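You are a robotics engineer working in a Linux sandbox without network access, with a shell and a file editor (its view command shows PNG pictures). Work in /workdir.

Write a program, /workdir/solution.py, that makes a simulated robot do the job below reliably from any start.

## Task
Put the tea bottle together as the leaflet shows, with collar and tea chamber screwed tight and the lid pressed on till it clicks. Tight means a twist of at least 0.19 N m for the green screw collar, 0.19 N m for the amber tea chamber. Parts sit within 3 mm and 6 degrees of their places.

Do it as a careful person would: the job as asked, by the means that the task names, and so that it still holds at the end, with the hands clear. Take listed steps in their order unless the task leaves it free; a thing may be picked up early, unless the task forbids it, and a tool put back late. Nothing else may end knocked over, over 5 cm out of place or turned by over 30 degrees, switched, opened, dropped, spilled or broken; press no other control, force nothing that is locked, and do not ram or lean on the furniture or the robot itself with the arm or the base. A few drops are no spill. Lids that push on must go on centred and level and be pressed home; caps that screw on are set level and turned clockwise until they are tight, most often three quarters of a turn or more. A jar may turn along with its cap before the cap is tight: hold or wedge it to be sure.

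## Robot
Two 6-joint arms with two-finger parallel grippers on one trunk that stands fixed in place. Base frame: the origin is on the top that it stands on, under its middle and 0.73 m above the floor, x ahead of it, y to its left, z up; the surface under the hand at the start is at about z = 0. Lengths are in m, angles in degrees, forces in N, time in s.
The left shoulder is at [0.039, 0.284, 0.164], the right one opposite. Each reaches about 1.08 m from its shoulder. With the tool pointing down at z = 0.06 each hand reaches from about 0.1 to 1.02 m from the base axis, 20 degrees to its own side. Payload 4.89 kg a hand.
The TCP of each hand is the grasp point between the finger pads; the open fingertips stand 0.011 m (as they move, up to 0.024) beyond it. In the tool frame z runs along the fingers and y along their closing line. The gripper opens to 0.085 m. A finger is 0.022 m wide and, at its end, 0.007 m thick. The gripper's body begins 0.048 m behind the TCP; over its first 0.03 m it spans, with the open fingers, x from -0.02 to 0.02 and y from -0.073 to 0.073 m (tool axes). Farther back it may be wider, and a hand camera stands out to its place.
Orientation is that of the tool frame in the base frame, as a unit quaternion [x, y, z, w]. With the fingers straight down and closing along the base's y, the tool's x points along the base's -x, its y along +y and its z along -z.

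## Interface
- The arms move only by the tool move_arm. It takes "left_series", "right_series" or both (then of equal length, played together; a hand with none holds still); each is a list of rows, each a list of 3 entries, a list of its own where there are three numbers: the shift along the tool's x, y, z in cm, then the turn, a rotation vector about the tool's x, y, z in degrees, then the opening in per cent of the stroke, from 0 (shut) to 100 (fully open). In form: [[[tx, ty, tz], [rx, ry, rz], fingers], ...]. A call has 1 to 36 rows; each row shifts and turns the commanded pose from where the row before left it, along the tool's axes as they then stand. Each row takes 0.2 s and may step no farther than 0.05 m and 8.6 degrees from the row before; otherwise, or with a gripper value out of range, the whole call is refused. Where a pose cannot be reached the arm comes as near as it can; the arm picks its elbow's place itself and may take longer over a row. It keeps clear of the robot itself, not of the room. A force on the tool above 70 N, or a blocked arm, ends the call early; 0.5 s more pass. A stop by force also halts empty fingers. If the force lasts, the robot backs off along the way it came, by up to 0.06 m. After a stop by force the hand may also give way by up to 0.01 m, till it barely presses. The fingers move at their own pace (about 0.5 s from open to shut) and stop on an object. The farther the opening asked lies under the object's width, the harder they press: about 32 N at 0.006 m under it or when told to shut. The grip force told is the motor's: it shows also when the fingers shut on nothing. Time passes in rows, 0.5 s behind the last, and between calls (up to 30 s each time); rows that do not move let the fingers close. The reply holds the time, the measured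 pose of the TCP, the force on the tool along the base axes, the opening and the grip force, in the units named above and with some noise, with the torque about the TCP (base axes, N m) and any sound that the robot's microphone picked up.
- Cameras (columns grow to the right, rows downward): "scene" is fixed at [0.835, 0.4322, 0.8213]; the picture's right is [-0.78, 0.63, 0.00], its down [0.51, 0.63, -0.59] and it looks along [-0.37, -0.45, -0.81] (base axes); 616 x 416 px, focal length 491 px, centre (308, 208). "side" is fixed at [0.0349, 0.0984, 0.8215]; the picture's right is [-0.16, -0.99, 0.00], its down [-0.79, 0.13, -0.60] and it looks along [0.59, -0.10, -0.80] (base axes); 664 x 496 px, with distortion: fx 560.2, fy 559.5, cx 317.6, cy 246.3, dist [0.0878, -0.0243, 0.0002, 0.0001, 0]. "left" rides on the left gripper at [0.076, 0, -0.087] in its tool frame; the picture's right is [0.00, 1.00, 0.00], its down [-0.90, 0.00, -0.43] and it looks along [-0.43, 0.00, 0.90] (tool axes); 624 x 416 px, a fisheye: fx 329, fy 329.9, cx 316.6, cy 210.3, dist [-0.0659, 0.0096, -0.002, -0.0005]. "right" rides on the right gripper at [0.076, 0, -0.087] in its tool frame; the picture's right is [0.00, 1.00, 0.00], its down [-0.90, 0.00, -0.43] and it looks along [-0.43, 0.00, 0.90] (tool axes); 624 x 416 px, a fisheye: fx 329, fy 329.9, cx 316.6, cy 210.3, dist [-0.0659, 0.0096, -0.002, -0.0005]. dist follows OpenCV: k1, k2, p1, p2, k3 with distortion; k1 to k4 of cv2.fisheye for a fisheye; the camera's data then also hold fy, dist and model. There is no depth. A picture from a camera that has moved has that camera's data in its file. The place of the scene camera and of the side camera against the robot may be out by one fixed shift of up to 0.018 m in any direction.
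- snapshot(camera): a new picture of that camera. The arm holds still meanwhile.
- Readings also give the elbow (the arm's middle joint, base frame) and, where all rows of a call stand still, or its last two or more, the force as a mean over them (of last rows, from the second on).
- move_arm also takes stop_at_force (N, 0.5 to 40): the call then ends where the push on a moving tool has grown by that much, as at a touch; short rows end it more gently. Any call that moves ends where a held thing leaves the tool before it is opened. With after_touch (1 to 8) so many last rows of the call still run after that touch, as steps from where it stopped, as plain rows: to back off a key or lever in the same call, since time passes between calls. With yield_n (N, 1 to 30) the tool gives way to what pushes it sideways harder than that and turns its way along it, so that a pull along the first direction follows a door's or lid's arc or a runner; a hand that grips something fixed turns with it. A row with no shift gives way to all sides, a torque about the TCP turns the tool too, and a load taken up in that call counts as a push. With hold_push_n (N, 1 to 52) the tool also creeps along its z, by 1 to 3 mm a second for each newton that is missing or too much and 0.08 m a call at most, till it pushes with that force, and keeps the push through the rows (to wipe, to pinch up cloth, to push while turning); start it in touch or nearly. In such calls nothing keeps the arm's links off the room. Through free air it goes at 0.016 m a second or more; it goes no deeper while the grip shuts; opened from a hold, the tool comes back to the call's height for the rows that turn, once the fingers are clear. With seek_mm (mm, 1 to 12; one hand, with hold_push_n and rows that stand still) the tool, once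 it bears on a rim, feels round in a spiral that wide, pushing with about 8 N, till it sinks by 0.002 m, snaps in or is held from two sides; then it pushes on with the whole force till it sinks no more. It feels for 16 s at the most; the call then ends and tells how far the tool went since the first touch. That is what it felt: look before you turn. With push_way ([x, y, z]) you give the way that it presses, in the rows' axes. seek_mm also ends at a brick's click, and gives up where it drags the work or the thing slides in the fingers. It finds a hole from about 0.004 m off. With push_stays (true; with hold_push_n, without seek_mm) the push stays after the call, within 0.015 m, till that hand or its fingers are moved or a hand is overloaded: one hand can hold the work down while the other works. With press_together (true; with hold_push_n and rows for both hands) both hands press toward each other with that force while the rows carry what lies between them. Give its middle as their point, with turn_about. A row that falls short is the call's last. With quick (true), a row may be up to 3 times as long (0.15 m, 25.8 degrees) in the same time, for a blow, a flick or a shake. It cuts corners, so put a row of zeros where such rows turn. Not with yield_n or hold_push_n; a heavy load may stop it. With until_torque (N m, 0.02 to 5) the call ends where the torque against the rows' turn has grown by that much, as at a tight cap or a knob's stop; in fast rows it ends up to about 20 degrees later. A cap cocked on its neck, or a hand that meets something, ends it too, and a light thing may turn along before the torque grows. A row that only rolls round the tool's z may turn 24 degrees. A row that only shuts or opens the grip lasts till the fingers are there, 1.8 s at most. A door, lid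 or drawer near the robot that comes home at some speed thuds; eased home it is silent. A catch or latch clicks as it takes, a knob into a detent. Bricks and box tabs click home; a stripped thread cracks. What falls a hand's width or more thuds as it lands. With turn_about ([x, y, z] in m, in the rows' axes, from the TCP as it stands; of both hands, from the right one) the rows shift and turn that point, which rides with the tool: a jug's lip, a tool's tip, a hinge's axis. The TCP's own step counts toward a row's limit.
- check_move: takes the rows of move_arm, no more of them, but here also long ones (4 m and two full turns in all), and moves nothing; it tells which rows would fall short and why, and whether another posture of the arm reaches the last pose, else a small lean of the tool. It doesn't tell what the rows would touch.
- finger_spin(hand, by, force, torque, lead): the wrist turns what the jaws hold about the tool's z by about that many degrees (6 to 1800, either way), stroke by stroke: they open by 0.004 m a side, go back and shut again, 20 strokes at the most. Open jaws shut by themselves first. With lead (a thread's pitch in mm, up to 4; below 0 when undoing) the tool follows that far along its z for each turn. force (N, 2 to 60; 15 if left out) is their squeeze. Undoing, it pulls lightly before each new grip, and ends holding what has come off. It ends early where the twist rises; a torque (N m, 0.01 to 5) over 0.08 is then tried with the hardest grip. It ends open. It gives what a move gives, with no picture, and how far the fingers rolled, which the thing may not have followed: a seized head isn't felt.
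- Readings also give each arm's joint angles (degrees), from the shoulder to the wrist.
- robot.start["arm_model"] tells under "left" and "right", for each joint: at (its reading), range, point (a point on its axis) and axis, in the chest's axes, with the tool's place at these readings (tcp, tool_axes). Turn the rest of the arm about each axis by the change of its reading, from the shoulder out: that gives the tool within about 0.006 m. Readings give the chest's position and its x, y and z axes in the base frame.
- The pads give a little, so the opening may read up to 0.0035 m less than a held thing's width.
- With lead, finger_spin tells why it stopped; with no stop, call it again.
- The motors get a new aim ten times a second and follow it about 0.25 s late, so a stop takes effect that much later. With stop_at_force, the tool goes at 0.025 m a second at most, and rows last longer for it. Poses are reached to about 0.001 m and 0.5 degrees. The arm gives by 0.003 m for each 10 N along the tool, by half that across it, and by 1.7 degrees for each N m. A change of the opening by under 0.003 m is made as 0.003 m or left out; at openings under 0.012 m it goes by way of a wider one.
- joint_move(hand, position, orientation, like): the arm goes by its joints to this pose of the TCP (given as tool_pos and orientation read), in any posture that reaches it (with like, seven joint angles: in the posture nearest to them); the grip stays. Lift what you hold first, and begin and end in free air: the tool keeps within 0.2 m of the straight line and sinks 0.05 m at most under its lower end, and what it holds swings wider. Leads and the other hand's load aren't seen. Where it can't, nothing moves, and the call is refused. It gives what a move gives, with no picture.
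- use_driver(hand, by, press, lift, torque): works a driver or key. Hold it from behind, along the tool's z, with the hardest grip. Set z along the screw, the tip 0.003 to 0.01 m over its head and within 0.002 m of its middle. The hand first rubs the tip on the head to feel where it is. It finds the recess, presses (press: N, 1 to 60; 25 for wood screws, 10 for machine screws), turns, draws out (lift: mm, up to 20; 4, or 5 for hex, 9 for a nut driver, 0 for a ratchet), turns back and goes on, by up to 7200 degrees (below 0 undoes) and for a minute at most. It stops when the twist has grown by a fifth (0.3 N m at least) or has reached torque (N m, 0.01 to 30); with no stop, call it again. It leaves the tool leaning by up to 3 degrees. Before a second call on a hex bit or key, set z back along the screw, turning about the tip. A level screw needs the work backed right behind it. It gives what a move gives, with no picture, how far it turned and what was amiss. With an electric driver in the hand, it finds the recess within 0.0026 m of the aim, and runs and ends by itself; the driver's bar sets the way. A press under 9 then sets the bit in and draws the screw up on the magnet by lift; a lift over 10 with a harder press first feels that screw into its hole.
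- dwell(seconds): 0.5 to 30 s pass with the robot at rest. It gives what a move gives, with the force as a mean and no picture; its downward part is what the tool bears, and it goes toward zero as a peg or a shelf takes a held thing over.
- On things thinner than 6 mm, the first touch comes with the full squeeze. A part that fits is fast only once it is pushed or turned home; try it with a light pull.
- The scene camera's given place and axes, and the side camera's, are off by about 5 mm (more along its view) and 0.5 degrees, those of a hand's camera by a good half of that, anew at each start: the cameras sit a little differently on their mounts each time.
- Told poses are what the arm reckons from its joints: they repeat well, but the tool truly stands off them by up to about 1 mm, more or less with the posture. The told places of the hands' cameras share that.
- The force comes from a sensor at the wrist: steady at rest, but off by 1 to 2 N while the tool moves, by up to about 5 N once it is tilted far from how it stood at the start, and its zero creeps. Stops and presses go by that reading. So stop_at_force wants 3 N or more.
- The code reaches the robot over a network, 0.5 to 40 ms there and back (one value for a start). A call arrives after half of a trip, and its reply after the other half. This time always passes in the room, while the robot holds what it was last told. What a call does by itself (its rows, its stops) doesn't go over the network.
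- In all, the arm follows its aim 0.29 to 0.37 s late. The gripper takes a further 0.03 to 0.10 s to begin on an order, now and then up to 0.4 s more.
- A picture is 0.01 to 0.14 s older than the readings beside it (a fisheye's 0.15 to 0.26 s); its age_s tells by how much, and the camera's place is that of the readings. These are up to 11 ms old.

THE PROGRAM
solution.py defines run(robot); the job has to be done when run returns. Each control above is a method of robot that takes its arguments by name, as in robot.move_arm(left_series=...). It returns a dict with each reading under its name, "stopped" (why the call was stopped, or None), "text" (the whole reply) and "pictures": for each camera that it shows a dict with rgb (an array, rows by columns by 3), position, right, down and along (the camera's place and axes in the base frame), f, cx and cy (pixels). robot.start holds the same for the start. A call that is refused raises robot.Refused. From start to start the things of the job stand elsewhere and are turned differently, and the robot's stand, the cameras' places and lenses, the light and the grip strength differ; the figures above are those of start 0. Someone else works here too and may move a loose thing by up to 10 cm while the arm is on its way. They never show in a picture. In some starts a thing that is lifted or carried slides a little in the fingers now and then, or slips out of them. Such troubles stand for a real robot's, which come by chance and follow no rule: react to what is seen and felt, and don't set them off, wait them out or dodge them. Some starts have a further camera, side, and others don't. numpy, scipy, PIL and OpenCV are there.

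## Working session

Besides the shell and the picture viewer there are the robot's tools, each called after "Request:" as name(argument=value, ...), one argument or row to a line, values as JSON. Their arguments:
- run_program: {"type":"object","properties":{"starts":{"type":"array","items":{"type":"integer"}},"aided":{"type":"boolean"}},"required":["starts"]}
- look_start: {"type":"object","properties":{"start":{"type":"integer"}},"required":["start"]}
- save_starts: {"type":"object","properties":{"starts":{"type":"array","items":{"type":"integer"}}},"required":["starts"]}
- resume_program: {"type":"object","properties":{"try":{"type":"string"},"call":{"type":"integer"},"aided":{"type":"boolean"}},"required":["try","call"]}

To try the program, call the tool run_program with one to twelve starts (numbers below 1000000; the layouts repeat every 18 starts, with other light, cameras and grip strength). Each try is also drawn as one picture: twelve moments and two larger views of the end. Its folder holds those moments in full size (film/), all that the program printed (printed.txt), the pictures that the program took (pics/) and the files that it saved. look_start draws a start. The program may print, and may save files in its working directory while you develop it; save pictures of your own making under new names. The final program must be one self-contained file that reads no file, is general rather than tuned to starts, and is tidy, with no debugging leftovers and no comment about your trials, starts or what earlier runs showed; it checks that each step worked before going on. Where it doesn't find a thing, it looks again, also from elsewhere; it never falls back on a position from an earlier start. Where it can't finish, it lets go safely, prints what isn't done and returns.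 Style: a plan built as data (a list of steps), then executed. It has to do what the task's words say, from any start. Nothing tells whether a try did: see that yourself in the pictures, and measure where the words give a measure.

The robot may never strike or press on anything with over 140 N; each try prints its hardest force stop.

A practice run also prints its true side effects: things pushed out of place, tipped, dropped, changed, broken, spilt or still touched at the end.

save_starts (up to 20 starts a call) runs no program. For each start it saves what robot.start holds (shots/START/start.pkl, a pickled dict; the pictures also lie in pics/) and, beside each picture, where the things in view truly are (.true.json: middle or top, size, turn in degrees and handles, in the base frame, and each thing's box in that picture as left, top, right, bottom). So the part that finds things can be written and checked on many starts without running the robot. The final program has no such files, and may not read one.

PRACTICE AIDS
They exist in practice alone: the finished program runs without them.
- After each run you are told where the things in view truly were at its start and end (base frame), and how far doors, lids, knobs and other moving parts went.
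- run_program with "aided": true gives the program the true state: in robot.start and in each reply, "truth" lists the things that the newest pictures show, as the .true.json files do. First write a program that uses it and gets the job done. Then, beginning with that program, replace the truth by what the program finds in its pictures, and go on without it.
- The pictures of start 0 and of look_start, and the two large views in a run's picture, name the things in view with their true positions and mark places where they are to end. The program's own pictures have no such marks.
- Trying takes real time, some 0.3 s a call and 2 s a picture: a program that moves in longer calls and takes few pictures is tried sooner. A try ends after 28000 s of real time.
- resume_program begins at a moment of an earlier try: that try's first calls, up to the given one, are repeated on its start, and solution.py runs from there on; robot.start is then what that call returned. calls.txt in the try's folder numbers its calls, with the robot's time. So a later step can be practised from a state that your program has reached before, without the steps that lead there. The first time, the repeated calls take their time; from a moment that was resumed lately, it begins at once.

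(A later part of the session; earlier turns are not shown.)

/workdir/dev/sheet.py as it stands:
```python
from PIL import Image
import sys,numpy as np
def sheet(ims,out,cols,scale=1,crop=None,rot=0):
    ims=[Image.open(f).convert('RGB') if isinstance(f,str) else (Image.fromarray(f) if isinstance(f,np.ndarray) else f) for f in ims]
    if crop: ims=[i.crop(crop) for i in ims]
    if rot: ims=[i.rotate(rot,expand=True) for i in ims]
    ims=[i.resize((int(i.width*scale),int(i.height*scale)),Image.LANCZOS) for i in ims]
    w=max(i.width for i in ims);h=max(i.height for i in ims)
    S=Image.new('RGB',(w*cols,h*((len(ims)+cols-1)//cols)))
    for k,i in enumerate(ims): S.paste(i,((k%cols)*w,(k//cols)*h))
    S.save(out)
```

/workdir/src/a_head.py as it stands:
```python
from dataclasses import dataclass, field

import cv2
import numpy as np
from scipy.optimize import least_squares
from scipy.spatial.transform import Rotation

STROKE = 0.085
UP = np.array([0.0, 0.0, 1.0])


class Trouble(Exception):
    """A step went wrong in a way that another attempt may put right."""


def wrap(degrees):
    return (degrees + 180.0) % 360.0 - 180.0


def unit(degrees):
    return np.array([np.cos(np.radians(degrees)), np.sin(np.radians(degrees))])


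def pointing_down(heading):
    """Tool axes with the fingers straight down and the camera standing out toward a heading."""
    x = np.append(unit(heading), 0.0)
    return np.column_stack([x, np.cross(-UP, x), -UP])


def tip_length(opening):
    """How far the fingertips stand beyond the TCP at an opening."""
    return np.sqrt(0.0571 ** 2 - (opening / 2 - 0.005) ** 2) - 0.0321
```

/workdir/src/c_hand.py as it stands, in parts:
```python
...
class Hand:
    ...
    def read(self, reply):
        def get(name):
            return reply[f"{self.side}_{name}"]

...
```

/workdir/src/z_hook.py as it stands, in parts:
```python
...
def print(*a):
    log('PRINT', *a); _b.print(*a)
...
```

```bash
cd /workdir; for d in $(ls -d runs/* | tail -8); do echo "== $d"; grep -h 'NOT LIFTED\|LOST\|Error\|heard\|left the tool\|out of reach\|blocked\|above 70' $d/log.txt | cut -c1-190; grep -c unreachable $d/log.txt;  done
```

```text
== runs/018_start100
LOST
#261 t388 L n8 push=30| 489.6 -50.1 233.4 h144 l0.1 F[-2.2,2.0,29.4] T0.01 c0.0 w0.0 g14.7 heard: snap
0
== runs/018_start101
NOT LIFTED
#174 t220 R n8 saf=5| 132.8 -219.9 63.7 h346 l0.1 F[-0.1,0.3,0.1] T0.02 c30.0 w30.4 g0.0 right hand out of reach,approached as far as the arm can: row 6 (row 6: the arm would meet the robot'
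NOT LIFTED
#261 t346 R n8 push=20| 212.3 -30.5 233.3 h230 l0.3 F[-2.3,-0.7,18.3] T-0.02 c0.0 w0.0 g23.7 heard: snap
19
== runs/018_start102
#67 t84 R n12 saf=4| 469.2 -65.9 165.0 h207 l0.3 F[-0.2,-0.3,0.2] T0.02 c28.0 w26.5 g0.1 r9: the held thing left the tool
NOT LIFTED
#268 t383 L n8 push=20| 477.9 -65.7 233.1 h143 l0.5 F[-1.2,0.7,19.0] T0.00 c0.0 w0.0 g23.5 heard: snap
0
== runs/018_start103
NOT LIFTED
#268 t367 L n8 push=12| 518.5 25.4 219.0 h152 l0.2 F[-1.2,0.4,11.6] T0.00 c44.0 w53.4 g35.8 heard: snap
0
== runs/018_start104
NOT LIFTED
#199 t272 L n7 | 561.6 189.9 223.6 h170 l0.3 F[-0.4,-0.8,0.1] T-0.02 c40.0 w40.3 g0.2 r6: the held thing left the tool
LOST
0
== runs/018_start105
NOT LIFTED
NOT LIFTED
#251 t361 L n8 push=20| 509.9 -38.2 233.2 h147 l0.1 F[-2.2,3.0,19.9] T0.01 c0.0 w0.0 g24.6 heard: snap
0
== runs/018_start106
NOT LIFTED
#170 t210 R n8 saf=5| 129.7 -229.8 69.2 h344 l0.3 F[0.9,-0.1,0.1] T-0.01 c30.0 w30.4 g0.0 right hand out of reach,approached as far as the arm can: row 5 (row 5: the arm would meet the robot
NOT LIFTED
#267 t349 R n8 push=20| 169.7 12.1 232.7 h238 l0.1 F[-0.6,-2.2,19.6] T0.01 c0.0 w0.0 g26.0 heard: snap
19
== runs/018_start107
#94 t118 L n8 | 120.3 162.7 186.8 h134 l0.3 F[-0.1,0.5,0.2] T-0.02 c39.5 w39.3 g0.0 heard: thud
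LOST
#186 t242 R n8 saf=5| 150.9 -238.7 69.5 h337 l0.2 F[0.0,-0.2,0.9] T0.00 c30.0 w29.9 g0.1 right hand out of reach,approached as far as the arm can: row 5 (row 5: the arm would meet the robot'
NOT LIFTED
#251 t341 R n7 | 247.3 -223.3 213.3 h197 l0.4 F[0.4,-0.5,0.4] T0.00 c44.0 w44.0 g0.1 r6: the held thing left the tool
LOST
19
```

```bash
cd /workdir; c() { grep -v 'snap ' | sed 's/ F\[/ [/; s/ tilt 0//' | awk '/^     /{printf " %s", substr($0,6,200); next}{printf "\n%s",$0}' | cut -c1-${1:-210}; }
echo 104; sed -n '/^#194/,/^#201/p' runs/018_start104/log.txt | c
echo; echo 107; sed -n '/^#247/,/^#254/p' runs/018_start107/log.txt | c
echo; echo 102; sed -n '/^#62/,/^#69/p' runs/018_start102/log.txt | c
echo; echo 105; sed -n '/===== disc/,/===== chamber/p' runs/018_start105/log.txt | c 
echo; for d in runs/018*; do echo $d; grep -B1 '     ~' $d/log.txt | grep -A1 '^#.* n[0-9]* | .* g0\.[0-3] $' | grep -A1 '^#' | grep -B1 '~' | grep -v '^--' | c 150 | head -8; done; grep '^#174' runs/018_start101/log.txt
```

```text
104

#194 t268 L n12 saf=5| 562.3 189.8 58.8 h170 l0.4 [-0.2,-0.3,0.0] T0.01 c64.0 w64.3 g0.1  err [ 0.3 -0.2]
#196 t270 L n3 | 562.2 189.8 59.0 h170 l0.3 [-0.4,-0.4,1.0] T0.01 c40.0 w50.9 g42.2 
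#197 t271 L n1 | 562.0 189.6 88.8 h170 l0.3 [-0.3,-0.2,-0.4] T-0.03 c40.0 w50.9 g42.5  ~ chamber [0.562,0.19,0.066] yaw 91.0 = chamber [0.562,0.19,0.066] yaw 91.0
#199 t272 L n7 | 561.6 189.9 223.6 h170 l0.3 [-0.4,-0.8,0.1] T-0.02 c40.0 w40.3 g0.2 r6: the held thing left the tool ~ chamber [0.555,0.14,0.038] tilt 79 yaw 175.0
#200 t275 L n8 | 532.7 -15.4 248.5 h150 l0.3 [-0.4,-0.2,-0.3] T-0.01 c40.0 w40.3 g0.1  ~ chamber [0.552,0.139,0.037] tilt 79 yaw 177.0

107

#248 t338 R n3 | 247.7 -222.9 32.3 h197 l0.3 [0.4,0.0,1.0] T0.01 c44.0 w53.6 g26.6 
#249 t339 R n1 | 247.2 -223.3 62.2 h197 l0.4 [0.7,-0.2,0.0] T-0.04 c44.0 w53.6 g26.2  ~ lid [0.248,-0.223,0.044] yaw -81.0 = lid [0.248,-0.223,0.044] yaw -81.0
#251 t341 R n7 | 247.3 -223.3 213.3 h197 l0.4 [0.4,-0.5,0.4] T0.00 c44.0 w44.0 g0.1 r6: the held thing left the tool ~ lid [0.235,-0.178,0.015] tilt 180 yaw 116.0
#252 t343 R n10 | 213.7 80.5 251.7 h238 l0.3 [0.6,-0.3,0.5] T-0.02 c44.0 w44.0 g0.0  = lid [0.235,-0.178,0.015] tilt 180 yaw 116.0 = body [0.19,0.042,0.063] yaw -82.0
LOST
#254 t345 R n3 | 213.7 80.4 251.6 h238 l0.3 [0.6,-0.2,0.8] T-0.01 c60.0 w60.0 g0.1 

102
 = basket [0.509,-0.046,0.18] yaw 100.0 = body [0.469,-0.066,0.063] yaw 67.0
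#63 t79 R n4 | 469.2 -66.0 228.4 h206 l0.2 [0.2,0.0,-0.3] T0.00 c28.0 w33.3 g19.7  ~ basket [0.469,-0.066,0.181] yaw 100.0
#64 t80 R n1 | 469.6 -65.8 207.6 h207 l0.4 [-0.1,-0.2,0.4] T0.01 c28.0 w33.3 g19.6  ~ basket [0.47,-0.066,0.16] yaw 100.0
#65 t81 R n3 | 469.2 -65.8 208.7 h207 l0.3 [0.2,-0.4,-0.3] T0.01 c28.0 w33.3 g19.9  err [0.2 0.2] = basket [0.469,-0.066,0.161] yaw 100.0 = body [0.469,-0.066,0.063] yaw 67.0
#67 t84 R n12 saf=4| 469.2 -65.9 165.0 h207 l0.3 [-0.2,-0.3,0.2] T0.02 c28.0 w26.5 g0.1 r9: the held thing left the tool ~ basket [0.468,-0.067,0.107] yaw 95.0 err [0.2 0.1]
bottom 0.08610000000000001
#68 t85 R n3 | 469.2 -65.8 165.0 h207 l0.3 [-0.1,-0.3,0.4] T0.02 c50.0 w50.3 g0.1 
#69 t86 R n1 | 469.4 -65.8 195.0 h207 l0.2 [-0.2,-0.1,-0.6] T-0.02 c50.0 w50.3 g0.2 

105

===== disc
heading 175 neutral 175 clear 0.02
#163 t232 L n10 | 548.4 245.5 214.8 h175 l0.4 [0.1,0.2,0.0] T-0.01 c30.0 w29.9 g0.1 
#164 t234 L n6 | 548.9 245.3 88.0 h175 l0.1 [-0.3,0.0,0.0] T0.01 c30.0 w29.9 g0.0 
#166 t235 L n3 | 548.7 245.5 87.9 h175 l0.1 [0.0,0.3,-0.1] T0.00 c30.0 w29.9 g0.0 
#167 t237 L n3 | 549.2 244.6 88.2 h175 l0.1 [-0.2,0.1,0.6] T0.02 c30.0 w29.9 g0.1 
#168 t238 L n3 | 548.9 245.4 88.0 h175 l0.1 [-0.4,0.0,-0.3] T0.00 c30.0 w29.9 g0.1 
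#169 t239 L n3 | 549.1 244.3 88.1 h175 l0.1 [0.0,-0.2,0.2] T0.01 c30.0 w29.9 g0.0 
#170 t240 L n3 | 549.2 245.5 88.5 h175 l0.1 [-0.2,0.1,0.5] T0.01 c30.0 w29.9 g0.1 
#171 t242 L n3 | 548.6 245.0 88.0 h175 l0.1 [-0.5,-0.1,0.4] T0.01 c30.0 w29.9 g0.0 
#172 t244 L n8 saf=5| 548.8 245.1 49.3 h175 l0.2 [-0.3,0.2,0.7] T0.01 c30.0 w29.9 g0.1  err [-0.2  0.1]
#174 t245 L n3 | 548.8 245.1 49.3 h175 l0.0 [-0.3,0.1,0.6] T0.01 c0.0 w11.6 g34.1 
#175 t246 L n1 | 548.9 244.9 79.3 h175 l0.2 [-0.3,-0.1,-0.7] T-0.01 c0.0 w4.8 g6.9  ~ disc [0.549,0.245,0.028] tilt 5 yaw 94.0 ~ disc [0.549,0.243,0.026] tilt 8 yaw 94.0 = disc [0.549,0.243,0.026] tilt 8 yaw 94
NOT LIFTED
#177 t248 L n3 | 548.9 245.0 79.3 h175 l0.2 [-0.5,0.2,-0.4] T-0.01 c30.0 w29.9 g0.0  ~ disc [0.549,0.24,0.022] yaw 94.0
#178 t249 L n6 | 549.1 244.3 215.4 h175 l0.5 [-0.7,0.1,-0.5] T-0.01 c30.0 w29.9 g0.1 
===== chamber

runs/018_start100

#37 t55 R n3 | 472.9 -29.3 152.8 h207 l0.4 [-0.1,0.3,0.2] T0.01 c16.0 w16.0 g0.2  ~ sleeve [0.484,-0.052,0.038] yaw 158.0
#81 t105 R n1 | 529.9 -211.7 68.3 h189 l0.1 [0.0,0.4,-0.6] T0.00 c40.7 w40.8 g0.1  ~ ring [0.53,-0.212,0.049] tilt 1 yaw 90.0
#83 t108 R n8 | 530.3 -212.4 187.5 h189 l0.3 [0.0,0.5,-0.6] T0.02 c40.7 w40.4 g0.1  ~ ring [0.53,-0.212,0.021] yaw 89.0
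#170 t247 L n3 | 486.2 -52.2 182.8 h144 l0.2 [0.2,1.1,0.2] T0.03 c30.0 w29.6 g0.0  ~ disc [0.487,-0.051,0.156] tilt 4 yaw 66.0
#199 t285 L n3 | 486.8 -51.8 199.3 h349 l0.4 [0.8,0.3,0.2] T0.02 c62.0 w62.4 g0.0  ~ disc [0.487,-0.051,0.156] tilt 6 yaw 63.0
runs/018_start101

#45 t60 L n3 | 233.5 -23.5 152.6 h124 l0.1 [-0.1,-0.4,0.3] T0.01 c16.0 w15.8 g0.0  ~ sleeve [0.212,-0.038,0.038] yaw -134.0
#91 t110 L n1 | 122.6 165.8 67.4 h135 l0.3 [-0.4,0.0,0.1] T-0.01 c39.9 w39.9 g0.1  ~ ring [0.123,0.167,0.024] tilt 3 yaw -92.0
#93 t112 L n3 | 122.6 165.8 67.3 h135 l0.2 [-0.2,-0.1,0.1] T-0.01 c52.0 w52.1 g0.1  ~ ring [0.121,0.164,0.021] tilt 14 yaw -90.0
runs/018_start102

#41 t56 R n3 | 457.5 -43.4 153.0 h206 l0.3 [-0.4,-0.1,0.1] T0.02 c16.0 w16.0 g0.0  ~ sleeve [0.469,-0.066,0.038] yaw 73.0
#228 t335 L n7 | 429.7 188.0 72.9 h166 l0.2 [-0.6,0.0,0.0] T0.01 c64.0 w64.3 g0.0  ~ lid [0.428,0.108,0.015] yaw 93.0
runs/018_start103

#22 t34 R n5 | 459.0 -221.7 111.7 h231 l0.3 [0.7,-0.4,1.2] T-0.01 c20.0 w19.9 g0.1  ~ sleeve [0.527,-0.215,0.034] yaw 90.0
#52 t68 R n3 | 499.5 47.4 152.7 h212 l0.3 [0.1,-0.4,0.7] T-0.01 c16.0 w16.0 g0.0  ~ sleeve [0.513,0.026,0.038] yaw 133.0
#192 t257 L n3 | 515.1 26.1 184.2 h152 l0.3 [0.0,0.0,0.4] T-0.01 c30.0 w30.4 g0.1  ~ disc [0.515,0.026,0.156] tilt 4 yaw 72.0
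#226 t309 L n3 | 516.1 26.0 197.6 h357 l0.4 [0.3,0.5,0.0] T0.02 c62.0 w62.8 g0.0  ~ basket [0.517,0.027,0.107] yaw 95.0
runs/018_start104

#40 t54 R n3 | 478.2 29.6 153.1 h212 l0.2 [0.1,0.3,0.4] T0.01 c16.0 w16.1 g0.0  ~ sleeve [0.492,0.008,0.038] yaw 81.0
#182 t254 L n5 | 480.4 162.4 116.3 h164 l0.2 [-0.5,-0.1,-0.2] T0.01 c64.0 w64.3 g0.0  ~ chamber [0.539,0.182,0.037] yaw 89.0
#184 t256 L n5 | 480.8 162.4 232.4 h164 l0.3 [0.0,-0.1,0.0] T-0.02 c64.0 w64.3 g0.0  ~ chamber [0.562,0.19,0.037] yaw 90.0
#200 t275 L n8 | 532.7 -15.4 248.5 h150 l0.3 [-0.4,-0.2,-0.3] T-0.01 c40.0 w40.3 g0.1  ~ chamber [0.552,0.139,0.037] tilt 79 yaw 177.0
runs/018_start105

#48 t64 R n3 | 493.5 -12.8 152.4 h208 l0.3 [-0.6,0.4,0.4] T0.02 c16.0 w16.0 g0.0  ~ sleeve [0.505,-0.035,0.038] yaw 94.0
#96 t117 R n1 | 558.5 -167.6 67.5 h193 l0.3 [-0.6,0.2,-1.4] T-0.02 c39.9 w39.4 g0.0  ~ ring [0.557,-0.168,0.021] tilt 3 yaw 86.0
#177 t248 L n3 | 548.9 245.0 79.3 h175 l0.2 [-0.5,0.2,-0.4] T-0.01 c30.0 w29.9 g0.0  ~ disc [0.549,0.24,0.022] yaw 94.0
runs/018_start106

#41 t55 L n3 | 192.1 25.0 153.9 h123 l0.1 [-0.8,0.2,0.6] T0.03 c16.0 w16.1 g0.0  ~ sleeve [0.171,0.011,0.038] yaw -138.0
#119 t151 R n3 | 170.5 9.9 151.5 h83 l0.5 [1.0,-0.2,0.2] T0.00 c62.0 w62.4 g0.1  ~ collar [0.17,0.009,0.14] yaw 127.0
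runs/018_start107

#41 t56 L n3 | 210.4 51.2 152.8 h128 l0.0 [0.2,0.5,0.9] T0.01 c16.0 w16.0 g0.1  ~ sleeve [0.19,0.035,0.038] yaw -128.0
#174 t220 R n8 saf=5| 132.8 -219.9 63.7 h346 l0.1 F[-0.1,0.3,0.1] T0.02 c30.0 w30.4 g0.0 right hand out of reach,approached as far as the arm can: row 6 (row 6: the arm would meet the robot's body; short by 0.005 m and 0.0 degrees)
```

```bash
cd /workdir/src && cat > b_see.py <<'E'


# ---------------------------------------------------------------- the parts

@dataclass(frozen=True, eq=False)
class Part:
    """A solid of revolution. Sizes are in mm, heights from the part's own foot."""
    name: str
    tubes: tuple            # (inner radius, outer radius, from, to) of its walls
    edges: tuple            # (radius, height) of the circles that show in a picture
    seat: float             # height of its foot in the finished bottle
    clear: bool = False

    @property
    def height(self):
        return max(tube[3] for tube in self.tubes) / 1000

    @property
    def radius(self):
        return max(tube[1] for tube in self.tubes) / 1000


BODY = Part("body", ((0, 28, 0, 10), (22, 24, 10, 105), (19, 21, 110, 125)),
            ((28, 0), (28, 10), (24, 10), (24, 105), (21, 125), (19, 125)), 0, clear=True)
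SLEEVE = Part("sleeve", ((25, 28, 0, 55),), ((28, 0), (25, 0), (28, 55), (25, 55)), 10)
BASKET = Part("basket", ((0, 16, 0, 50), (16, 20.5, 50, 51.5), (16, 17, 51.5, 63)),
              ((16, 0), (20.5, 50), (20.5, 51.5), (17, 51.5), (16, 63), (17, 63)), 75)
RING = Part("ring", ((17.5, 21, 0, 3.5),), (), 126.5)
COLLAR = Part("collar", ((22, 26, 0, 28), (19, 23, 28, 42)), ((26, 0), (22, 0), (26, 28), (23, 42), (19, 42)), 113)
DISC = Part("disc", ((0, 18.5, 0, 1.5), (0, 6, 1.5, 31)), ((18.5, 0), (18.5, 1.5), (6, 31)), 141)
CHAMBER = Part("chamber", ((23, 26, 0, 52), (21, 24, 52, 60)), ((26, 0), (23, 0), (26, 52), (24, 60), (21, 60)), 141)
LID = Part("lid", ((24, 27, 0, 12), (0, 22, 11, 12), (0, 8, 12, 16)), ((27, 0), (24, 0), (27, 12), (22, 12)), 193)
PARTS = (BODY, SLEEVE, BASKET, RING, COLLAR, DISC, CHAMBER, LID)


@dataclass
class Pose:
    """Where a part's middle is and which way its top points, and how well a picture bears that out."""
    middle: np.ndarray
    axis: np.ndarray = field(default_factory=UP.copy)
    score: float = 0.0

    @property
    def xy(self):
        return self.middle[:2]

    @property
    def tilt(self):
        return np.degrees(np.arccos(np.clip(self.axis[2], -1, 1)))

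    def frame(self):
        side = np.cross(self.axis, [1.0, 0, 0] if abs(self.axis[0]) < 0.8 else [0, 1.0, 0])
        side /= np.linalg.norm(side)
        return np.column_stack([side, np.cross(self.axis, side), self.axis])


def standing(part, xy, foot):
    return Pose(np.append(xy, foot + part.height / 2))


def hidden_by_itself(part, points, eye):
    """Which points (mm, in the part's frame) have one of its walls between them and the eye."""
    rays = eye - points
    rays /= np.linalg.norm(rays, axis=1, keepdims=True)
    hidden = np.zeros(len(points), bool)
    rise = np.where(abs(rays[:, 2]) < 1e-6, 1e-6, rays[:, 2])
    nearest = -(points[:, :2] * rays[:, :2]).sum(1) / np.maximum((rays[:, :2] ** 2).sum(1), 1e-9)
    for inner, outer, low, high in part.tubes[:1] if part.clear else part.tubes:
        ends = (np.array([[low + 0.1], [high - 0.1]]) - points[:, 2]) / rise
        enter, leave = np.maximum(ends.min(0), 0.0), ends.max(0)
        radii = [np.hypot(*(points[:, :2] + rays[:, :2] * t[:, None]).T)
                 for t in (enter, leave, np.clip(nearest, enter, leave))]
        hidden |= (leave > enter) & (radii[2] < outer - 0.1) & (np.maximum(radii[0], radii[1]) > inner + 0.1)
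    return hidden


def outline(part, pose, eye, spacing=3.0):
    """Points and tangents (base frame) along the edges of a part that can be seen from the eye."""
    frame = pose.frame()
    foot = pose.middle - pose.axis * part.height / 2
    eye = frame.T @ (eye - foot) * 1000
    points, tangents, labels = [], [], []

    def circle(radius, height):
        angle = np.linspace(0, 2 * np.pi, int(2 * np.pi * radius / spacing), endpoint=False)
        cos, sin = np.cos(angle), np.sin(angle)
        return np.column_stack([radius * cos, radius * sin, 0 * cos + height]), np.column_stack([-sin, cos, 0 * cos])

    if part is RING:
        inner, outer, _, thickness = part.tubes[0]
        core, along = circle((inner + outer) / 2, thickness / 2)
        across = np.cross(along, eye - core)
        across *= thickness / 2 / np.linalg.norm(across, axis=1, keepdims=True)
        return foot + np.vstack([core + across, core - across]) @ frame.T / 1000, np.vstack([along, along]) @ frame.T
    for radius, height in part.edges:
        spots, along = circle(radius, height)
        points.append(spots)
        tangents.append(along)
    away = np.hypot(*eye[:2])
    for _, radius, low, high in part.tubes:
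        if away > radius and high - low > 5:
            heights = np.arange(low + spacing / 2, high, spacing)
            for angle in np.arctan2(eye[1], eye[0]) + np.array([1, -1]) * np.arccos(radius / away):
                points.append([[radius * np.cos(angle), radius * np.sin(angle), z] for z in heights])
                tangents.append(np.tile(UP, (len(heights), 1)))
    points, tangents = np.vstack(points), np.vstack(tangents)
    seen = ~hidden_by_itself(part, points, eye)
    return foot + points[seen] @ frame.T / 1000, tangents[seen] @ frame.T


# ---------------------------------------------------------------- seeing

class View:
    """A picture from a hand camera, with the hand's state at that moment."""

    def __init__(self, picture, tool_pos, tool_rot, width, mount):
        self.picture, self.tool_pos, self.tool_rot, self.width = picture, tool_pos, tool_rot, width
        self.image = np.sqrt(cv2.GaussianBlur(picture["rgb"].astype(np.float32), (0, 0), 0.6) / 255 + 0.02)
        self.remount(mount)

    def remount(self, mount):
        """Correct the camera's told place by a shift and a turn in its own axes."""
        axes = np.column_stack([self.picture[name] for name in ("right", "down", "along")])
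        self.eye = np.array(self.picture["position"]) + axes @ mount[:3]
        self.axes = axes @ Rotation.from_rotvec(mount[3:]).as_matrix()

    def project(self, points):
        picture = self.picture
        x, y, z = ((points - self.eye) @ self.axes).T
        radial = np.maximum(np.hypot(x, y), 1e-9)
        angle = np.minimum(np.arctan2(radial, z), 1.4)
        scale = angle * np.polyval([*picture["dist"][::-1], 1.0], angle ** 2) / radial
        return np.column_stack([picture["f"] * scale * x + picture["cx"], picture["fy"] * scale * y + picture["cy"]])

    def shows(self, points):
        """Which points lie in the picture and not behind the gripper."""
        pixels = self.project(points)
        rows, columns = self.image.shape[:2]
        shown = (pixels > 3).all(1) & (pixels < [columns - 4, rows - 4]).all(1)
        shown &= np.hypot(*(pixels - [self.picture["cx"], self.picture["cy"]]).T) < 0.95 * self.picture["f"]
        eye = (self.eye - self.tool_pos) @ self.tool_rot
        rays = (points - self.tool_pos) @ self.tool_rot - eye
        tip, half = tip_length(self.width), self.width / 2
        for face in (0.012, 0.0, -0.012):
            reach = (face - eye[0]) / np.minimum(rays[:, 0], -1e-6)
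            _, y, z = (eye + rays * reach[:, None]).T
            outer = np.minimum(half + 0.011 + 0.6 * np.maximum(tip - 0.015 - z, 0), 0.078)
            inner = half - 0.0012 - np.maximum(tip - 0.04 - z, 0)
            shown &= ~((reach < 1) & (z < tip + 0.0015) & (((abs(y) > inner) & (abs(y) < outer)) | (z < -0.045)))
        return shown

    def trace(self, part, pose, spacing=3.0):
        """The part's visible edges: points, their pixels, the pixels' normals, and the share not hidden."""
        points, tangents = outline(part, pose, self.eye, spacing)
        shown = self.shows(points)
        points, tangents = points[shown], tangents[shown]
        pixels = self.project(points)
        along = self.project(points + 0.0005 * tangents) - pixels
        normals = along[:, ::-1] * [1, -1] / np.maximum(np.linalg.norm(along, axis=1, keepdims=True), 1e-9)
        return points, pixels, normals, shown.mean()

    def sample(self, pixels):
        pixels = pixels.astype(np.float32)
        return cv2.remap(self.image, pixels[..., 0], pixels[..., 1], cv2.INTER_CUBIC, borderMode=cv2.BORDER_REPLICATE)

    def nearest_edges(self, pixels, normals, reach):
        """For each pixel, how far along its normal the picture's edge lies, and how strong that is (0 to 1)."""
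        offsets = np.arange(-reach - 1.0, reach + 1.01, 0.5)
        colours = self.sample(pixels[:, None] + normals[:, None] * offsets[:, None])
        slope = np.linalg.norm(colours[:, 2:] - colours[:, :-2], axis=2)
        before, here, after = slope[:, :-2], slope[:, 1:-1], slope[:, 2:]
        offsets = offsets[2:-2]
        merit = ((here >= before) & (here > after)) * here / (here + 0.03) * np.exp(-0.5 * (offsets / reach) ** 2)
        best = np.arange(len(pixels)), merit.argmax(1)
        before, here, after = before[best], here[best], after[best]
        between = 0.25 * (after - before) / np.maximum(2 * here - before - after, 1e-6)
        return offsets[best[1]] + np.clip(between, -0.25, 0.25), (merit[best] > 0) * here / (here + 0.03)

    def fit(self, part, pose, shifts, turns=(), reaches=(5, 3, 2, 1.5, 1.5)):
        """Move a pose along the given directions and about the given axes till its edges meet the picture's."""
        pose = Pose(pose.middle.copy(), pose.axis.copy())
        shifts, turns = np.reshape(shifts, (-1, 3)), np.reshape(turns, (-1, 3)) / part.radius
        for reach in reaches:
            points, pixels, normals, share = self.trace(part, pose, 2.0)
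            if len(points) < 20:
                return pose
            gaps, strength = self.nearest_edges(pixels, normals, reach)
            motions = [*shifts, *(np.cross(turn, points - pose.middle) for turn in turns)]
            slopes = np.column_stack([((self.project(points + 1e-4 * motion) - pixels) * normals).sum(1) / 1e-4
                                      for motion in motions])
            step = np.zeros(len(motions))
            for _ in range(4):
                weights = strength ** 2 / (1 + ((gaps - slopes @ step) / (0.3 * reach)) ** 2)
                weighted = slopes.T * weights
                step = np.linalg.solve(weighted @ slopes + 1e4 * np.eye(len(step)), weighted @ gaps)
            pose.middle += step[:len(shifts)] @ shifts
            pose.axis = Rotation.from_rotvec(step[len(shifts):] @ turns).apply(pose.axis)
        pose.score = np.mean(strength * np.exp(-0.5 * ((gaps - slopes @ step) / 0.7) ** 2))
        return pose
E
cat > ../dev/data.py <<'E'
import sys,pickle,glob,os,numpy as np,cv2
sys.path.insert(0,'/workdir/dev')
from sheet import sheet
np.set_printoptions(precision=2,suppress=True,linewidth=200)
exec(open('/workdir/src/a_head.py').read()+open('/workdir/src/b_see.py').read())
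P={p.name:p for p in PARTS}
XY=np.eye(3)[:2]; XYZ=np.eye(3)
def load(run):
    S=pickle.load(open(f'/workdir/runs/{run}/shots.pkl','rb'))
    for i,s in enumerate(S): s['run']=run; s['i']=i
    return S
def rgb(s): return cv2.imdecode(s['png'],1)
def view(s,mount=np.zeros(6)):
    d=dict(s); d['rgb']=rgb(s); return View(d,*s['tool'],s['width'],mount)
def true(s,n): return Pose(np.array(s['truth'][n]['centre'],float))
def draw(v,items,size=75,scale=3,centre=None):
    c=v.project((items[0][1].middle if centre is None else centre)[None])[0]; o=c-size
    M=np.array([[scale,0,-o[0]*scale],[0,scale,-o[1]*scale]])
    im=cv2.warpAffine(v.picture['rgb'],M,(int(2*size*scale),)*2,flags=cv2.INTER_CUBIC)
    for part,pose in items:
        if part is None: continue
        for p in v.trace(part,pose,3)[1]: cv2.circle(im,tuple(int(round(x)) for x in (p-o)*scale),1,(255,0,255),-1)
    return im
E
cd ../dev && python3 - <<'E'
exec(open('data.py').read())
S=load('018_start102'); ims=[]
for s in S:
    if s['tag'].startswith('pick') or s['tag']=='place sleeve':
        n=s['tag'].split()[1] if s['tag']!='place sleeve' else 'body'; v=view(s)
        p=v.fit(P[n],true(s,n),XYZ,reaches=(8,6,4,3,2,1.5)); print(s['tag'],(p.middle-true(s,n).middle)*1000,round(p.score,2))
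        if p.score>0.2 and len(ims)<8: ims.append(draw(v,[(P[n],p)],80,2.3))
sheet(ims,'../v/a.png',4)
E
```

```text
pick sleeve [ 2.69  3.27 -2.77] 0.5
place sleeve [ 2.39  2.59 -7.61] 0.42
pick basket [ 5.71  1.34 -7.1 ] 0.36
pick ring [ 3.81  0.77 -4.84] 0.65
pick collar [ 2.46 -2.5  -6.73] 0.42
pick disc [ 1.33 -0.53 -3.63] 0.57
pick chamber [  3.32  -1.65 -10.7 ] 0.41
pick lid [-2.37  5.41  9.37] 0.22
pick lid [ 1.98 -1.85 -6.01] 0.49
```

View /workdir/v/a.png

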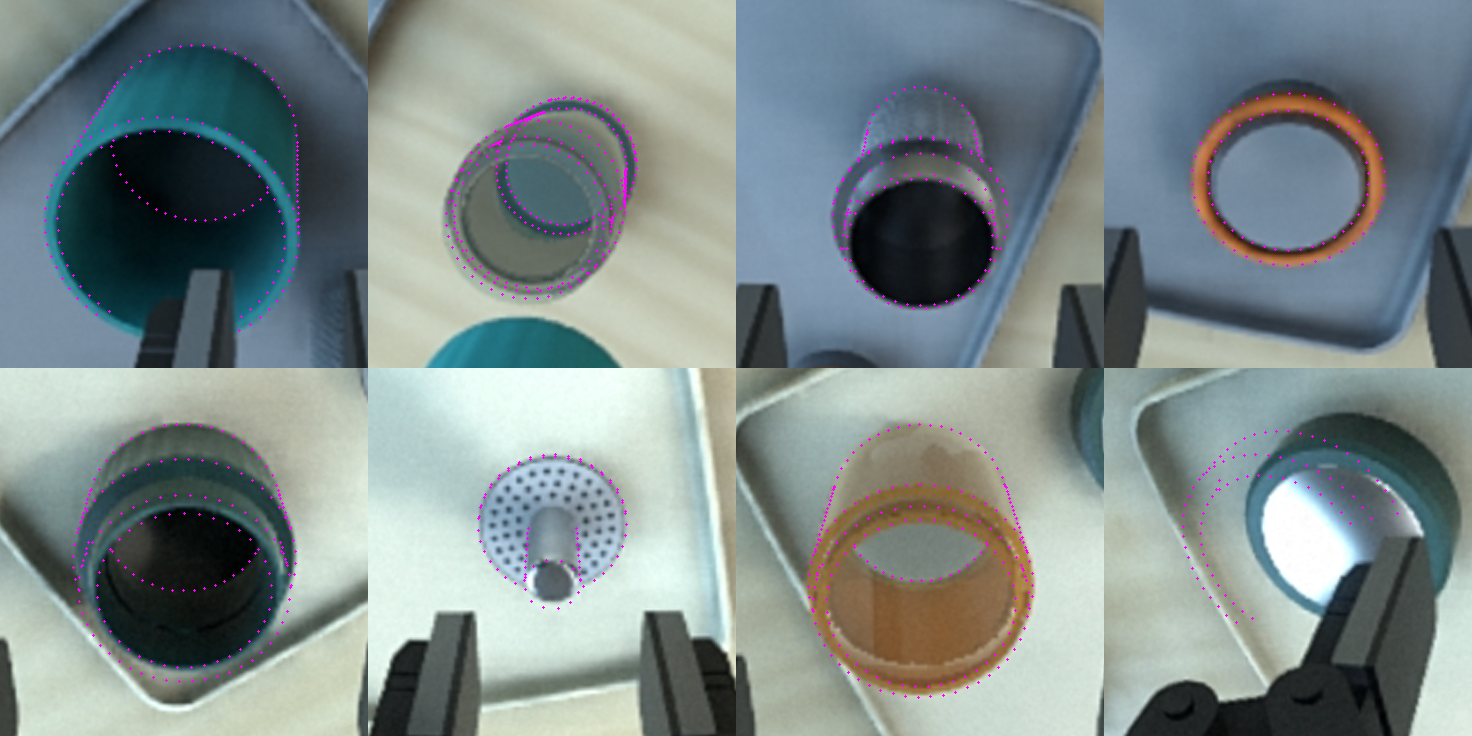

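```bash
cd /workdir/src && cat >> b_see.py <<'E'


def calibrate(sightings, poses, mount):
    """The camera's error on its mount, from standing parts seen from several sides; poses are put right too."""
    parts = list(poses)
    size = 6 + 2 * len(parts)
    doubt = np.array([0.003] * 3 + [0.006] * 3)
    mount = mount.copy()
    for reach in (5, 4, 3, 2, 2, 1.5, 1.5):
        slopes, gaps, strength = [], [], []
        for view, part in sightings:
            view.remount(mount)
            points, pixels, normals, _ = view.trace(part, poses[part], 2.0)
            if len(points) < 20:
                continue
            motions = [*-view.axes.T, *(np.cross(points - view.eye, axis) for axis in view.axes.T), *np.eye(3)[:2]]
            column = 6 + 2 * parts.index(part)
            block = np.zeros((len(points), size))
            block[:, [*range(6), column, column + 1]] = np.column_stack(
                [((view.project(points + 1e-4 * motion) - pixels) * normals).sum(1) / 1e-4 for motion in motions])
            found = view.nearest_edges(pixels, normals, reach)
            for gathered, more in zip((slopes, gaps, strength), (block, *found)):
                gathered.append(more)
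        slopes, gaps, strength = np.vstack(slopes), np.concatenate(gaps), np.concatenate(strength)
        prior = np.append(doubt ** -2, np.full(size - 6, 1e3))
        step = np.zeros(size)
        for _ in range(4):
            weighted = slopes.T * strength ** 2 / (1 + ((gaps - slopes @ step) / (0.3 * reach)) ** 2)
            step = np.linalg.solve(weighted @ slopes + np.diag(prior),
                                   weighted @ gaps - prior * np.append(mount, np.zeros(size - 6)))
        mount += step[:6]
        for part, shift in zip(parts, step[6:].reshape(-1, 2)):
            poses[part].middle[:2] += shift
    for view, _ in sightings:
        view.remount(mount)
    return mount
E
cd ../dev && cat >> data.py <<'E'
RUNS=['016_start3']+['018_start%d'%k for k in range(100,108)]
ZMID=dict(body=62.5,sleeve=34.5,basket=38.5,ring=20.75,collar=28,disc=22.5,chamber=37,lid=15)
def unmoved(S,s,n):
    t0=next(x['truth'][n] for x in S if n in x['truth'])
    return n in s['truth'] and s['truth'][n]['centre']==t0['centre'] and s['truth'][n]['tilt']==0
def gather(S,hand):
    sight=[];poses={}
    for s in S:
        if s['cam']!=hand or not (s['tag']=='calib' or s['tag'].startswith('pick') or s['tag']=='place sleeve'): continue
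        v=view(s); v.s=s
        for n,part in P.items():
            if not unmoved(S,s,n): continue
            if n=='body' and not unmoved(S,s,'sleeve') and s['tag']!='place sleeve': continue
            p=true(s,n); p.middle[2]=ZMID[n]/1000
            if np.linalg.norm(p.middle-v.eye)>0.42 or v.trace(part,p)[3]<0.8: continue
            poses.setdefault(part,p); sight.append((v,part))
    return sight,poses
E
cat > prof.py <<'E'
exec(open('data.py').read())
ALL=[]
for run in RUNS:
    S=load(run)
    for hand in ('left','right'):
        sight,poses=gather(S,hand); p0={k:v.middle.copy() for k,v in poses.items()}
        m=calibrate(sight,poses,np.zeros(6)); m=calibrate(sight,poses,m)
        print(run,hand,len(sight),m[:3]*1000,np.degrees(m[3:]),' '.join('%s%s'%(k.name[:3],np.round((v.middle-p0[k])[:2]*1000,1)) for k,v in poses.items()))
        ALL+=[(v,part,poses[part]) for v,part in sight]
ims=[]
for part in PARTS:
    H=part.height*1000; rs=np.arange(2,31,0.25); zs=np.arange(-4,H+4,0.5 if H<100 else 1)
    acc=np.zeros((len(zs),len(rs))); cnt=0
    for v,pt,pose in ALL:
        if pt is not part or np.linalg.norm(pose.middle-v.eye)>0.33: continue
        a=np.linspace(0,2*np.pi,60,endpoint=False); g=[cv2.Sobel(v.image,cv2.CV_32F,*d,ksize=1)/2 for d in((1,0),(0,1))]
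        Z,R,A=np.meshgrid(zs,rs,a,indexing='ij')
        def pr(A): return v.project((np.stack([R*np.cos(A),R*np.sin(A),Z-H/2],-1)/1000+pose.middle).reshape(-1,3)).reshape(len(zs),-1,2).astype(np.float32)
        px=pr(A); t=pr(A+0.01)-px; t/=np.linalg.norm(t,axis=2,keepdims=True)
        gx,gy=[cv2.remap(x,px[...,0],px[...,1],cv2.INTER_LINEAR) for x in g]
        m=np.linalg.norm(gx*t[...,1:]-gy*t[...,:1],axis=2); m=m/(m+0.04)
        acc+=m.reshape(len(zs),len(rs),-1).mean(2)*(0.15/np.linalg.norm(pose.middle-v.eye))**3; cnt+=1
    from scipy.ndimage import maximum_filter
    acc/=acc.max(); pk=np.argwhere((acc==maximum_filter(acc,(7,5)))&(acc>0.5))
    print(part.name,cnt,[(float(rs[j]),float(zs[i]),round(float(acc[i,j]),2)) for i,j in sorted(pk,key=lambda q:-acc[q[0],q[1]])[:9]])
    im=cv2.applyColorMap((acc[::-1]**1.5*255).astype(np.uint8),cv2.COLORMAP_INFERNO)[...,::-1]
    ims.append(cv2.resize(im,(int(29*6),int((H+8)*(6 if H<100 else 3)))))
sheet(ims,'../v/a.png',8)
E
time python3 prof.py
```

```text
016_start3 left 24 [ 1.57  1.84 -0.78] [-0.03 -0.11  0.14] bod[-1.2 -0.1] sle[-0.4  0. ] bas[-0.1 -0. ] rin[-0.9 -0.2] col[-1.6 -1.8] dis[-2.1 -0.7] cha[-1. -1.]
016_start3 right 24 [-3.57 -1.96 -0.2 ] [-0.19  0.25 -0.23] col[0.7 0.8] dis[0.5 0.5] cha[0.5 0.7] lid[0.6 0.8] rin[-2.2  2.5]
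018_start100 left 22 [ 2.36  1.18 -4.7 ] [-0.25 -0.18  0.08] col[ 2.  -1.1] dis[ 2.4 -0.7] cha[ 1.7 -0.8] lid[ 2.  -0.8]
018_start100 right 26 [ 0.15  1.16 -1.46] [0.08 0.24 0.04] bod[-1.1  0.2] sle[-0.9 -0.6] bas[-0.9 -0.6] rin[-0.3 -0.7] col[-0.5  0.7] dis[-1.2 -0.6] cha[-0.8 -0.2] lid[-1.7  0.9]
018_start101 left 26 [-1.43 -0.1   1.82] [ 0.05  0.15 -0.3 ] bod[-0.6 -0.7] sle[-0.8  0.1] bas[-1.6  0.3] rin[-1.3 -0.3] cha[-0.7 -1.2] col[-1.7 -1.7] dis[-0.9 -0.7] lid[-0.9  8.4]
018_start101 right 25 [-1.5   0.64 -1.39] [-0.1  -0.06  0.12] col[0.8 0.7] dis[1.1 0.7] cha[1.6 0.3] lid[1.1 0.4]
018_start102 left 21 [-0.66  0.27 -8.1 ] [-0.06  0.03  0.41] col[-0.4 -1.2] dis[ 0.3 -1.2] cha[-0.5 -0.7] lid[-0.4 -0.6]
018_start102 right 24 [ 0.11 -2.42 -4.9 ] [-0.09  0.08 -0.02] bod[-0.9  1.1] sle[-0.5  0.6] bas[-0.2  0.6] rin[-0.5  0.5] col[-0.4  2.1] dis[-1.1  1.4] cha[-0.9  1.5] lid[-1.4  3.4]
018_start103 left 22 [ 1.    1.44 -3.46] [-0.12 -0.17  0.24] col[-1.  -0.4] dis[-0.8 -0.9] cha[-0.4 -0.5] lid[-0.1 -0.9]
018_start103 right 23 [-1.92  1.54  5.15] [ 0.09 -0.29  0.9 ] bod[3.4 1.5] sle[-1.5  0.8] bas[-0.4  1.3] rin[ 0. -0.] col[0.5 3.1] dis[1.1 2.4] cha[-0.  3.] lid[1.  4.6]
018_start104 left 23 [-0.47  0.82  3.42] [ 0.1  -0.18  0.22] col[ 0.4 -0.8] dis[ 0.4 -1. ] cha[ 0.8 -0.5] lid[ 0.7 -0.6]
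018_start104 right 22 [ 0.2   3.83 -0.08] [-0.43  0.59 -0.02] bod[0.6 2.9] sle[-1.2 -0.8] bas[-0.5  0.3] rin[ 0.4 -0. ] dis[0.4 3.3] cha[-0.9  2.4] lid[-0.4  7.1]
018_start105 left 22 [-0.29 -1.59  1.23] [ 0.2  -0.04  0.05] col[0.2 0.4] dis[0.1 0.8] cha[-0.2  1. ] lid[-0.5  1.4]
018_start105 right 23 [-1.36 -1.04  0.14] [-0.01  0.55 -0.02] bod[ 0.4 -0.1] sle[ 1.  -0.7] bas[ 0.4 -1.1] rin[ 0.5 -0.7] col[-0.1  0.8] dis[-0.9  0.6] cha[-0.9 -0.2] lid[-1.8  2.5]
018_start106 left 23 [-3.29  1.9  -0.86] [-0.09  0.01 -0.17] bod[-0.6 -1.6] sle[ 0.3 -0.5] bas[ 0.3 -0.9] rin[ 0.3 -0.2] col[-1.4 -2.4] dis[-1.5 -0.9]
018_start106 right 25 [ 1.56 -0.67  6.29] [-0.03  0.09 -0.23] col[-0.6  1.3] dis[-0.9  1.5] cha[-0.7  1. ] lid[0.3 0.9] rin[-0.7  1.2]
018_start107 left 23 [-0.07  1.06 -0.53] [0.26 1.03 0.65] bod[-0.9 -1.4] sle[0.4 0.5] bas[-0.2 -0.3] rin[-0.7  0.3] col[-3.2 -0.5]
018_start107 right 24 [ 2.34  0.58 -0.65] [ 0.07  0.02 -0.16] col[0.  1.2] dis[-1.   0.8] cha[-0.7  0.3] lid[-0.2  0.6]
body 12 [(28.0, 10.0, 1.0), (27.5, -4.0, 0.97), (24.75, 23.0, 0.92), (24.25, 7.0, 0.91), (16.5, 122.0, 0.89), (26.75, 86.0, 0.87), (25.0, 103.0, 0.83), (19.5, 109.0, 0.81), (20.75, 107.0, 0.8)]
sleeve 35 [(25.5, 55.5, 1.0), (28.0, 54.5, 0.85), (27.25, -3.5, 0.71), (23.75, 43.5, 0.66), (28.75, 5.0, 0.64), (29.25, 17.0, 0.57), (29.25, 19.0, 0.57), (28.75, 31.0, 0.54), (24.0, 4.5, 0.54)]
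basket 43 [(15.5, 63.0, 1.0), (20.5, 52.0, 0.74), (14.0, 41.5, 0.54), (15.5, 37.5, 0.53), (17.5, 42.0, 0.51)]
ring 50 [(17.25, 1.5, 1.0), (15.75, 4.0, 0.96), (18.75, 6.0, 0.94), (20.75, 2.5, 0.94), (19.25, -2.0, 0.91)]
collar 39 [(19.75, 41.5, 1.0), (26.0, 28.0, 0.86), (23.5, 35.0, 0.83), (25.0, -4.0, 0.71), (26.0, 0.5, 0.67), (16.75, 32.0, 0.65), (19.75, 5.5, 0.64), (27.75, 9.0, 0.64), (20.75, 24.5, 0.64)]
disc 37 [(4.5, 31.0, 1.0), (5.25, 29.0, 0.99), (18.75, 0.5, 0.78), (9.25, 0.5, 0.72), (16.0, 0.5, 0.7), (12.75, 0.5, 0.69), (16.75, 6.0, 0.69), (15.5, 9.0, 0.67), (12.25, 15.5, 0.67)]
chamber 53 [(26.25, 52.0, 1.0), (25.0, 55.0, 0.92), (20.5, 59.5, 0.91), (22.5, 59.5, 0.87), (22.0, 48.5, 0.8), (25.25, -4.0, 0.7), (24.25, 44.0, 0.7), (26.25, 40.5, 0.68), (23.25, -1.0, 0.66)]
lid 29 [(27.0, 12.5, 1.0), (21.25, 14.5, 1.0), (25.25, 15.5, 0.86), (22.5, 19.5, 0.78), (28.0, 3.5, 0.75), (23.75, 10.0, 0.54), (17.75, 4.5, 0.51), (15.75, -0.5, 0.51)]
real	0m50.392s
user	1m27.871s
sys	0m3.969s
```

View /workdir/v/a.png

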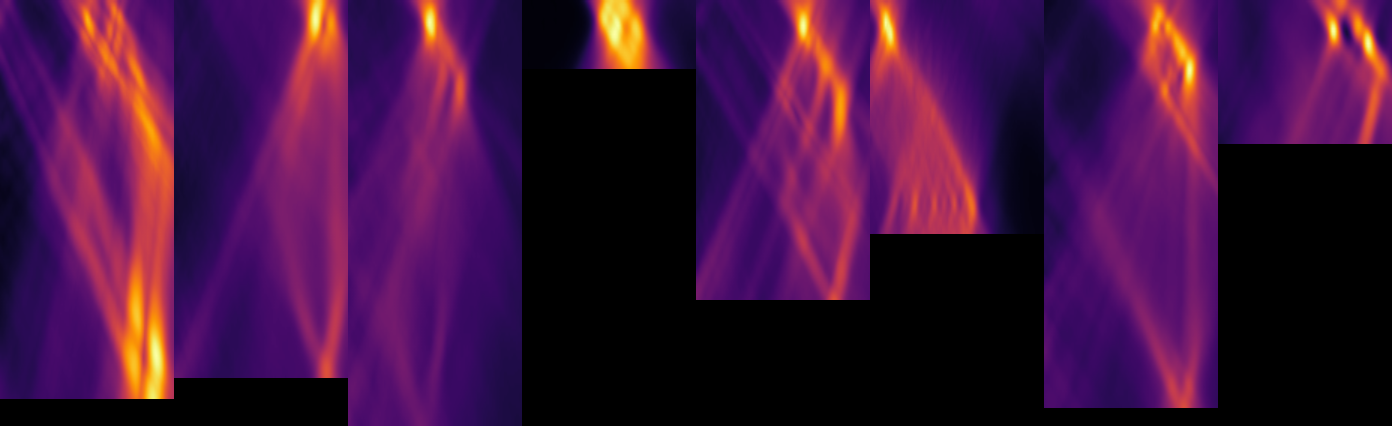

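```bash
cd /workdir/dev && python3 - <<'E'
exec(open('data.py').read())
S=load('018_start103'); ims=[]
for s in S:
    if s['tag'] in('down basket','down collar','down disc','down chamber','down lid','place sleeve'):
        n=s['tag'].split()[1] if s['tag']!='place sleeve' else 'body'; v=view(s)
        p=true(s,n); 
        if n=='body': p.middle[2]=0.085
        sz=dict(basket=75,disc=65,body=70).get(n,95)
        ims.append(draw(v,[(None,p)],sz,200/sz))
S=pickle.load(open('../runs/014_start6/shots.pkl','rb'))
A=[s for s in S if s['cam']=='right']
from PIL import Image
ims.append(Image.fromarray(A[1]['rgb']).crop((256,20,376,320)).rotate(180).resize((160,400),Image.LANCZOS))
S=load('018_start100'); s=[s for s in S if s['tag']=='pick basket'][0]; v=view(s); ims.append(draw(v,[(None,true(s,'body'))],90,200/90))
sheet(ims,'../v/a.png',4)
E
```

```text
(no output)
```

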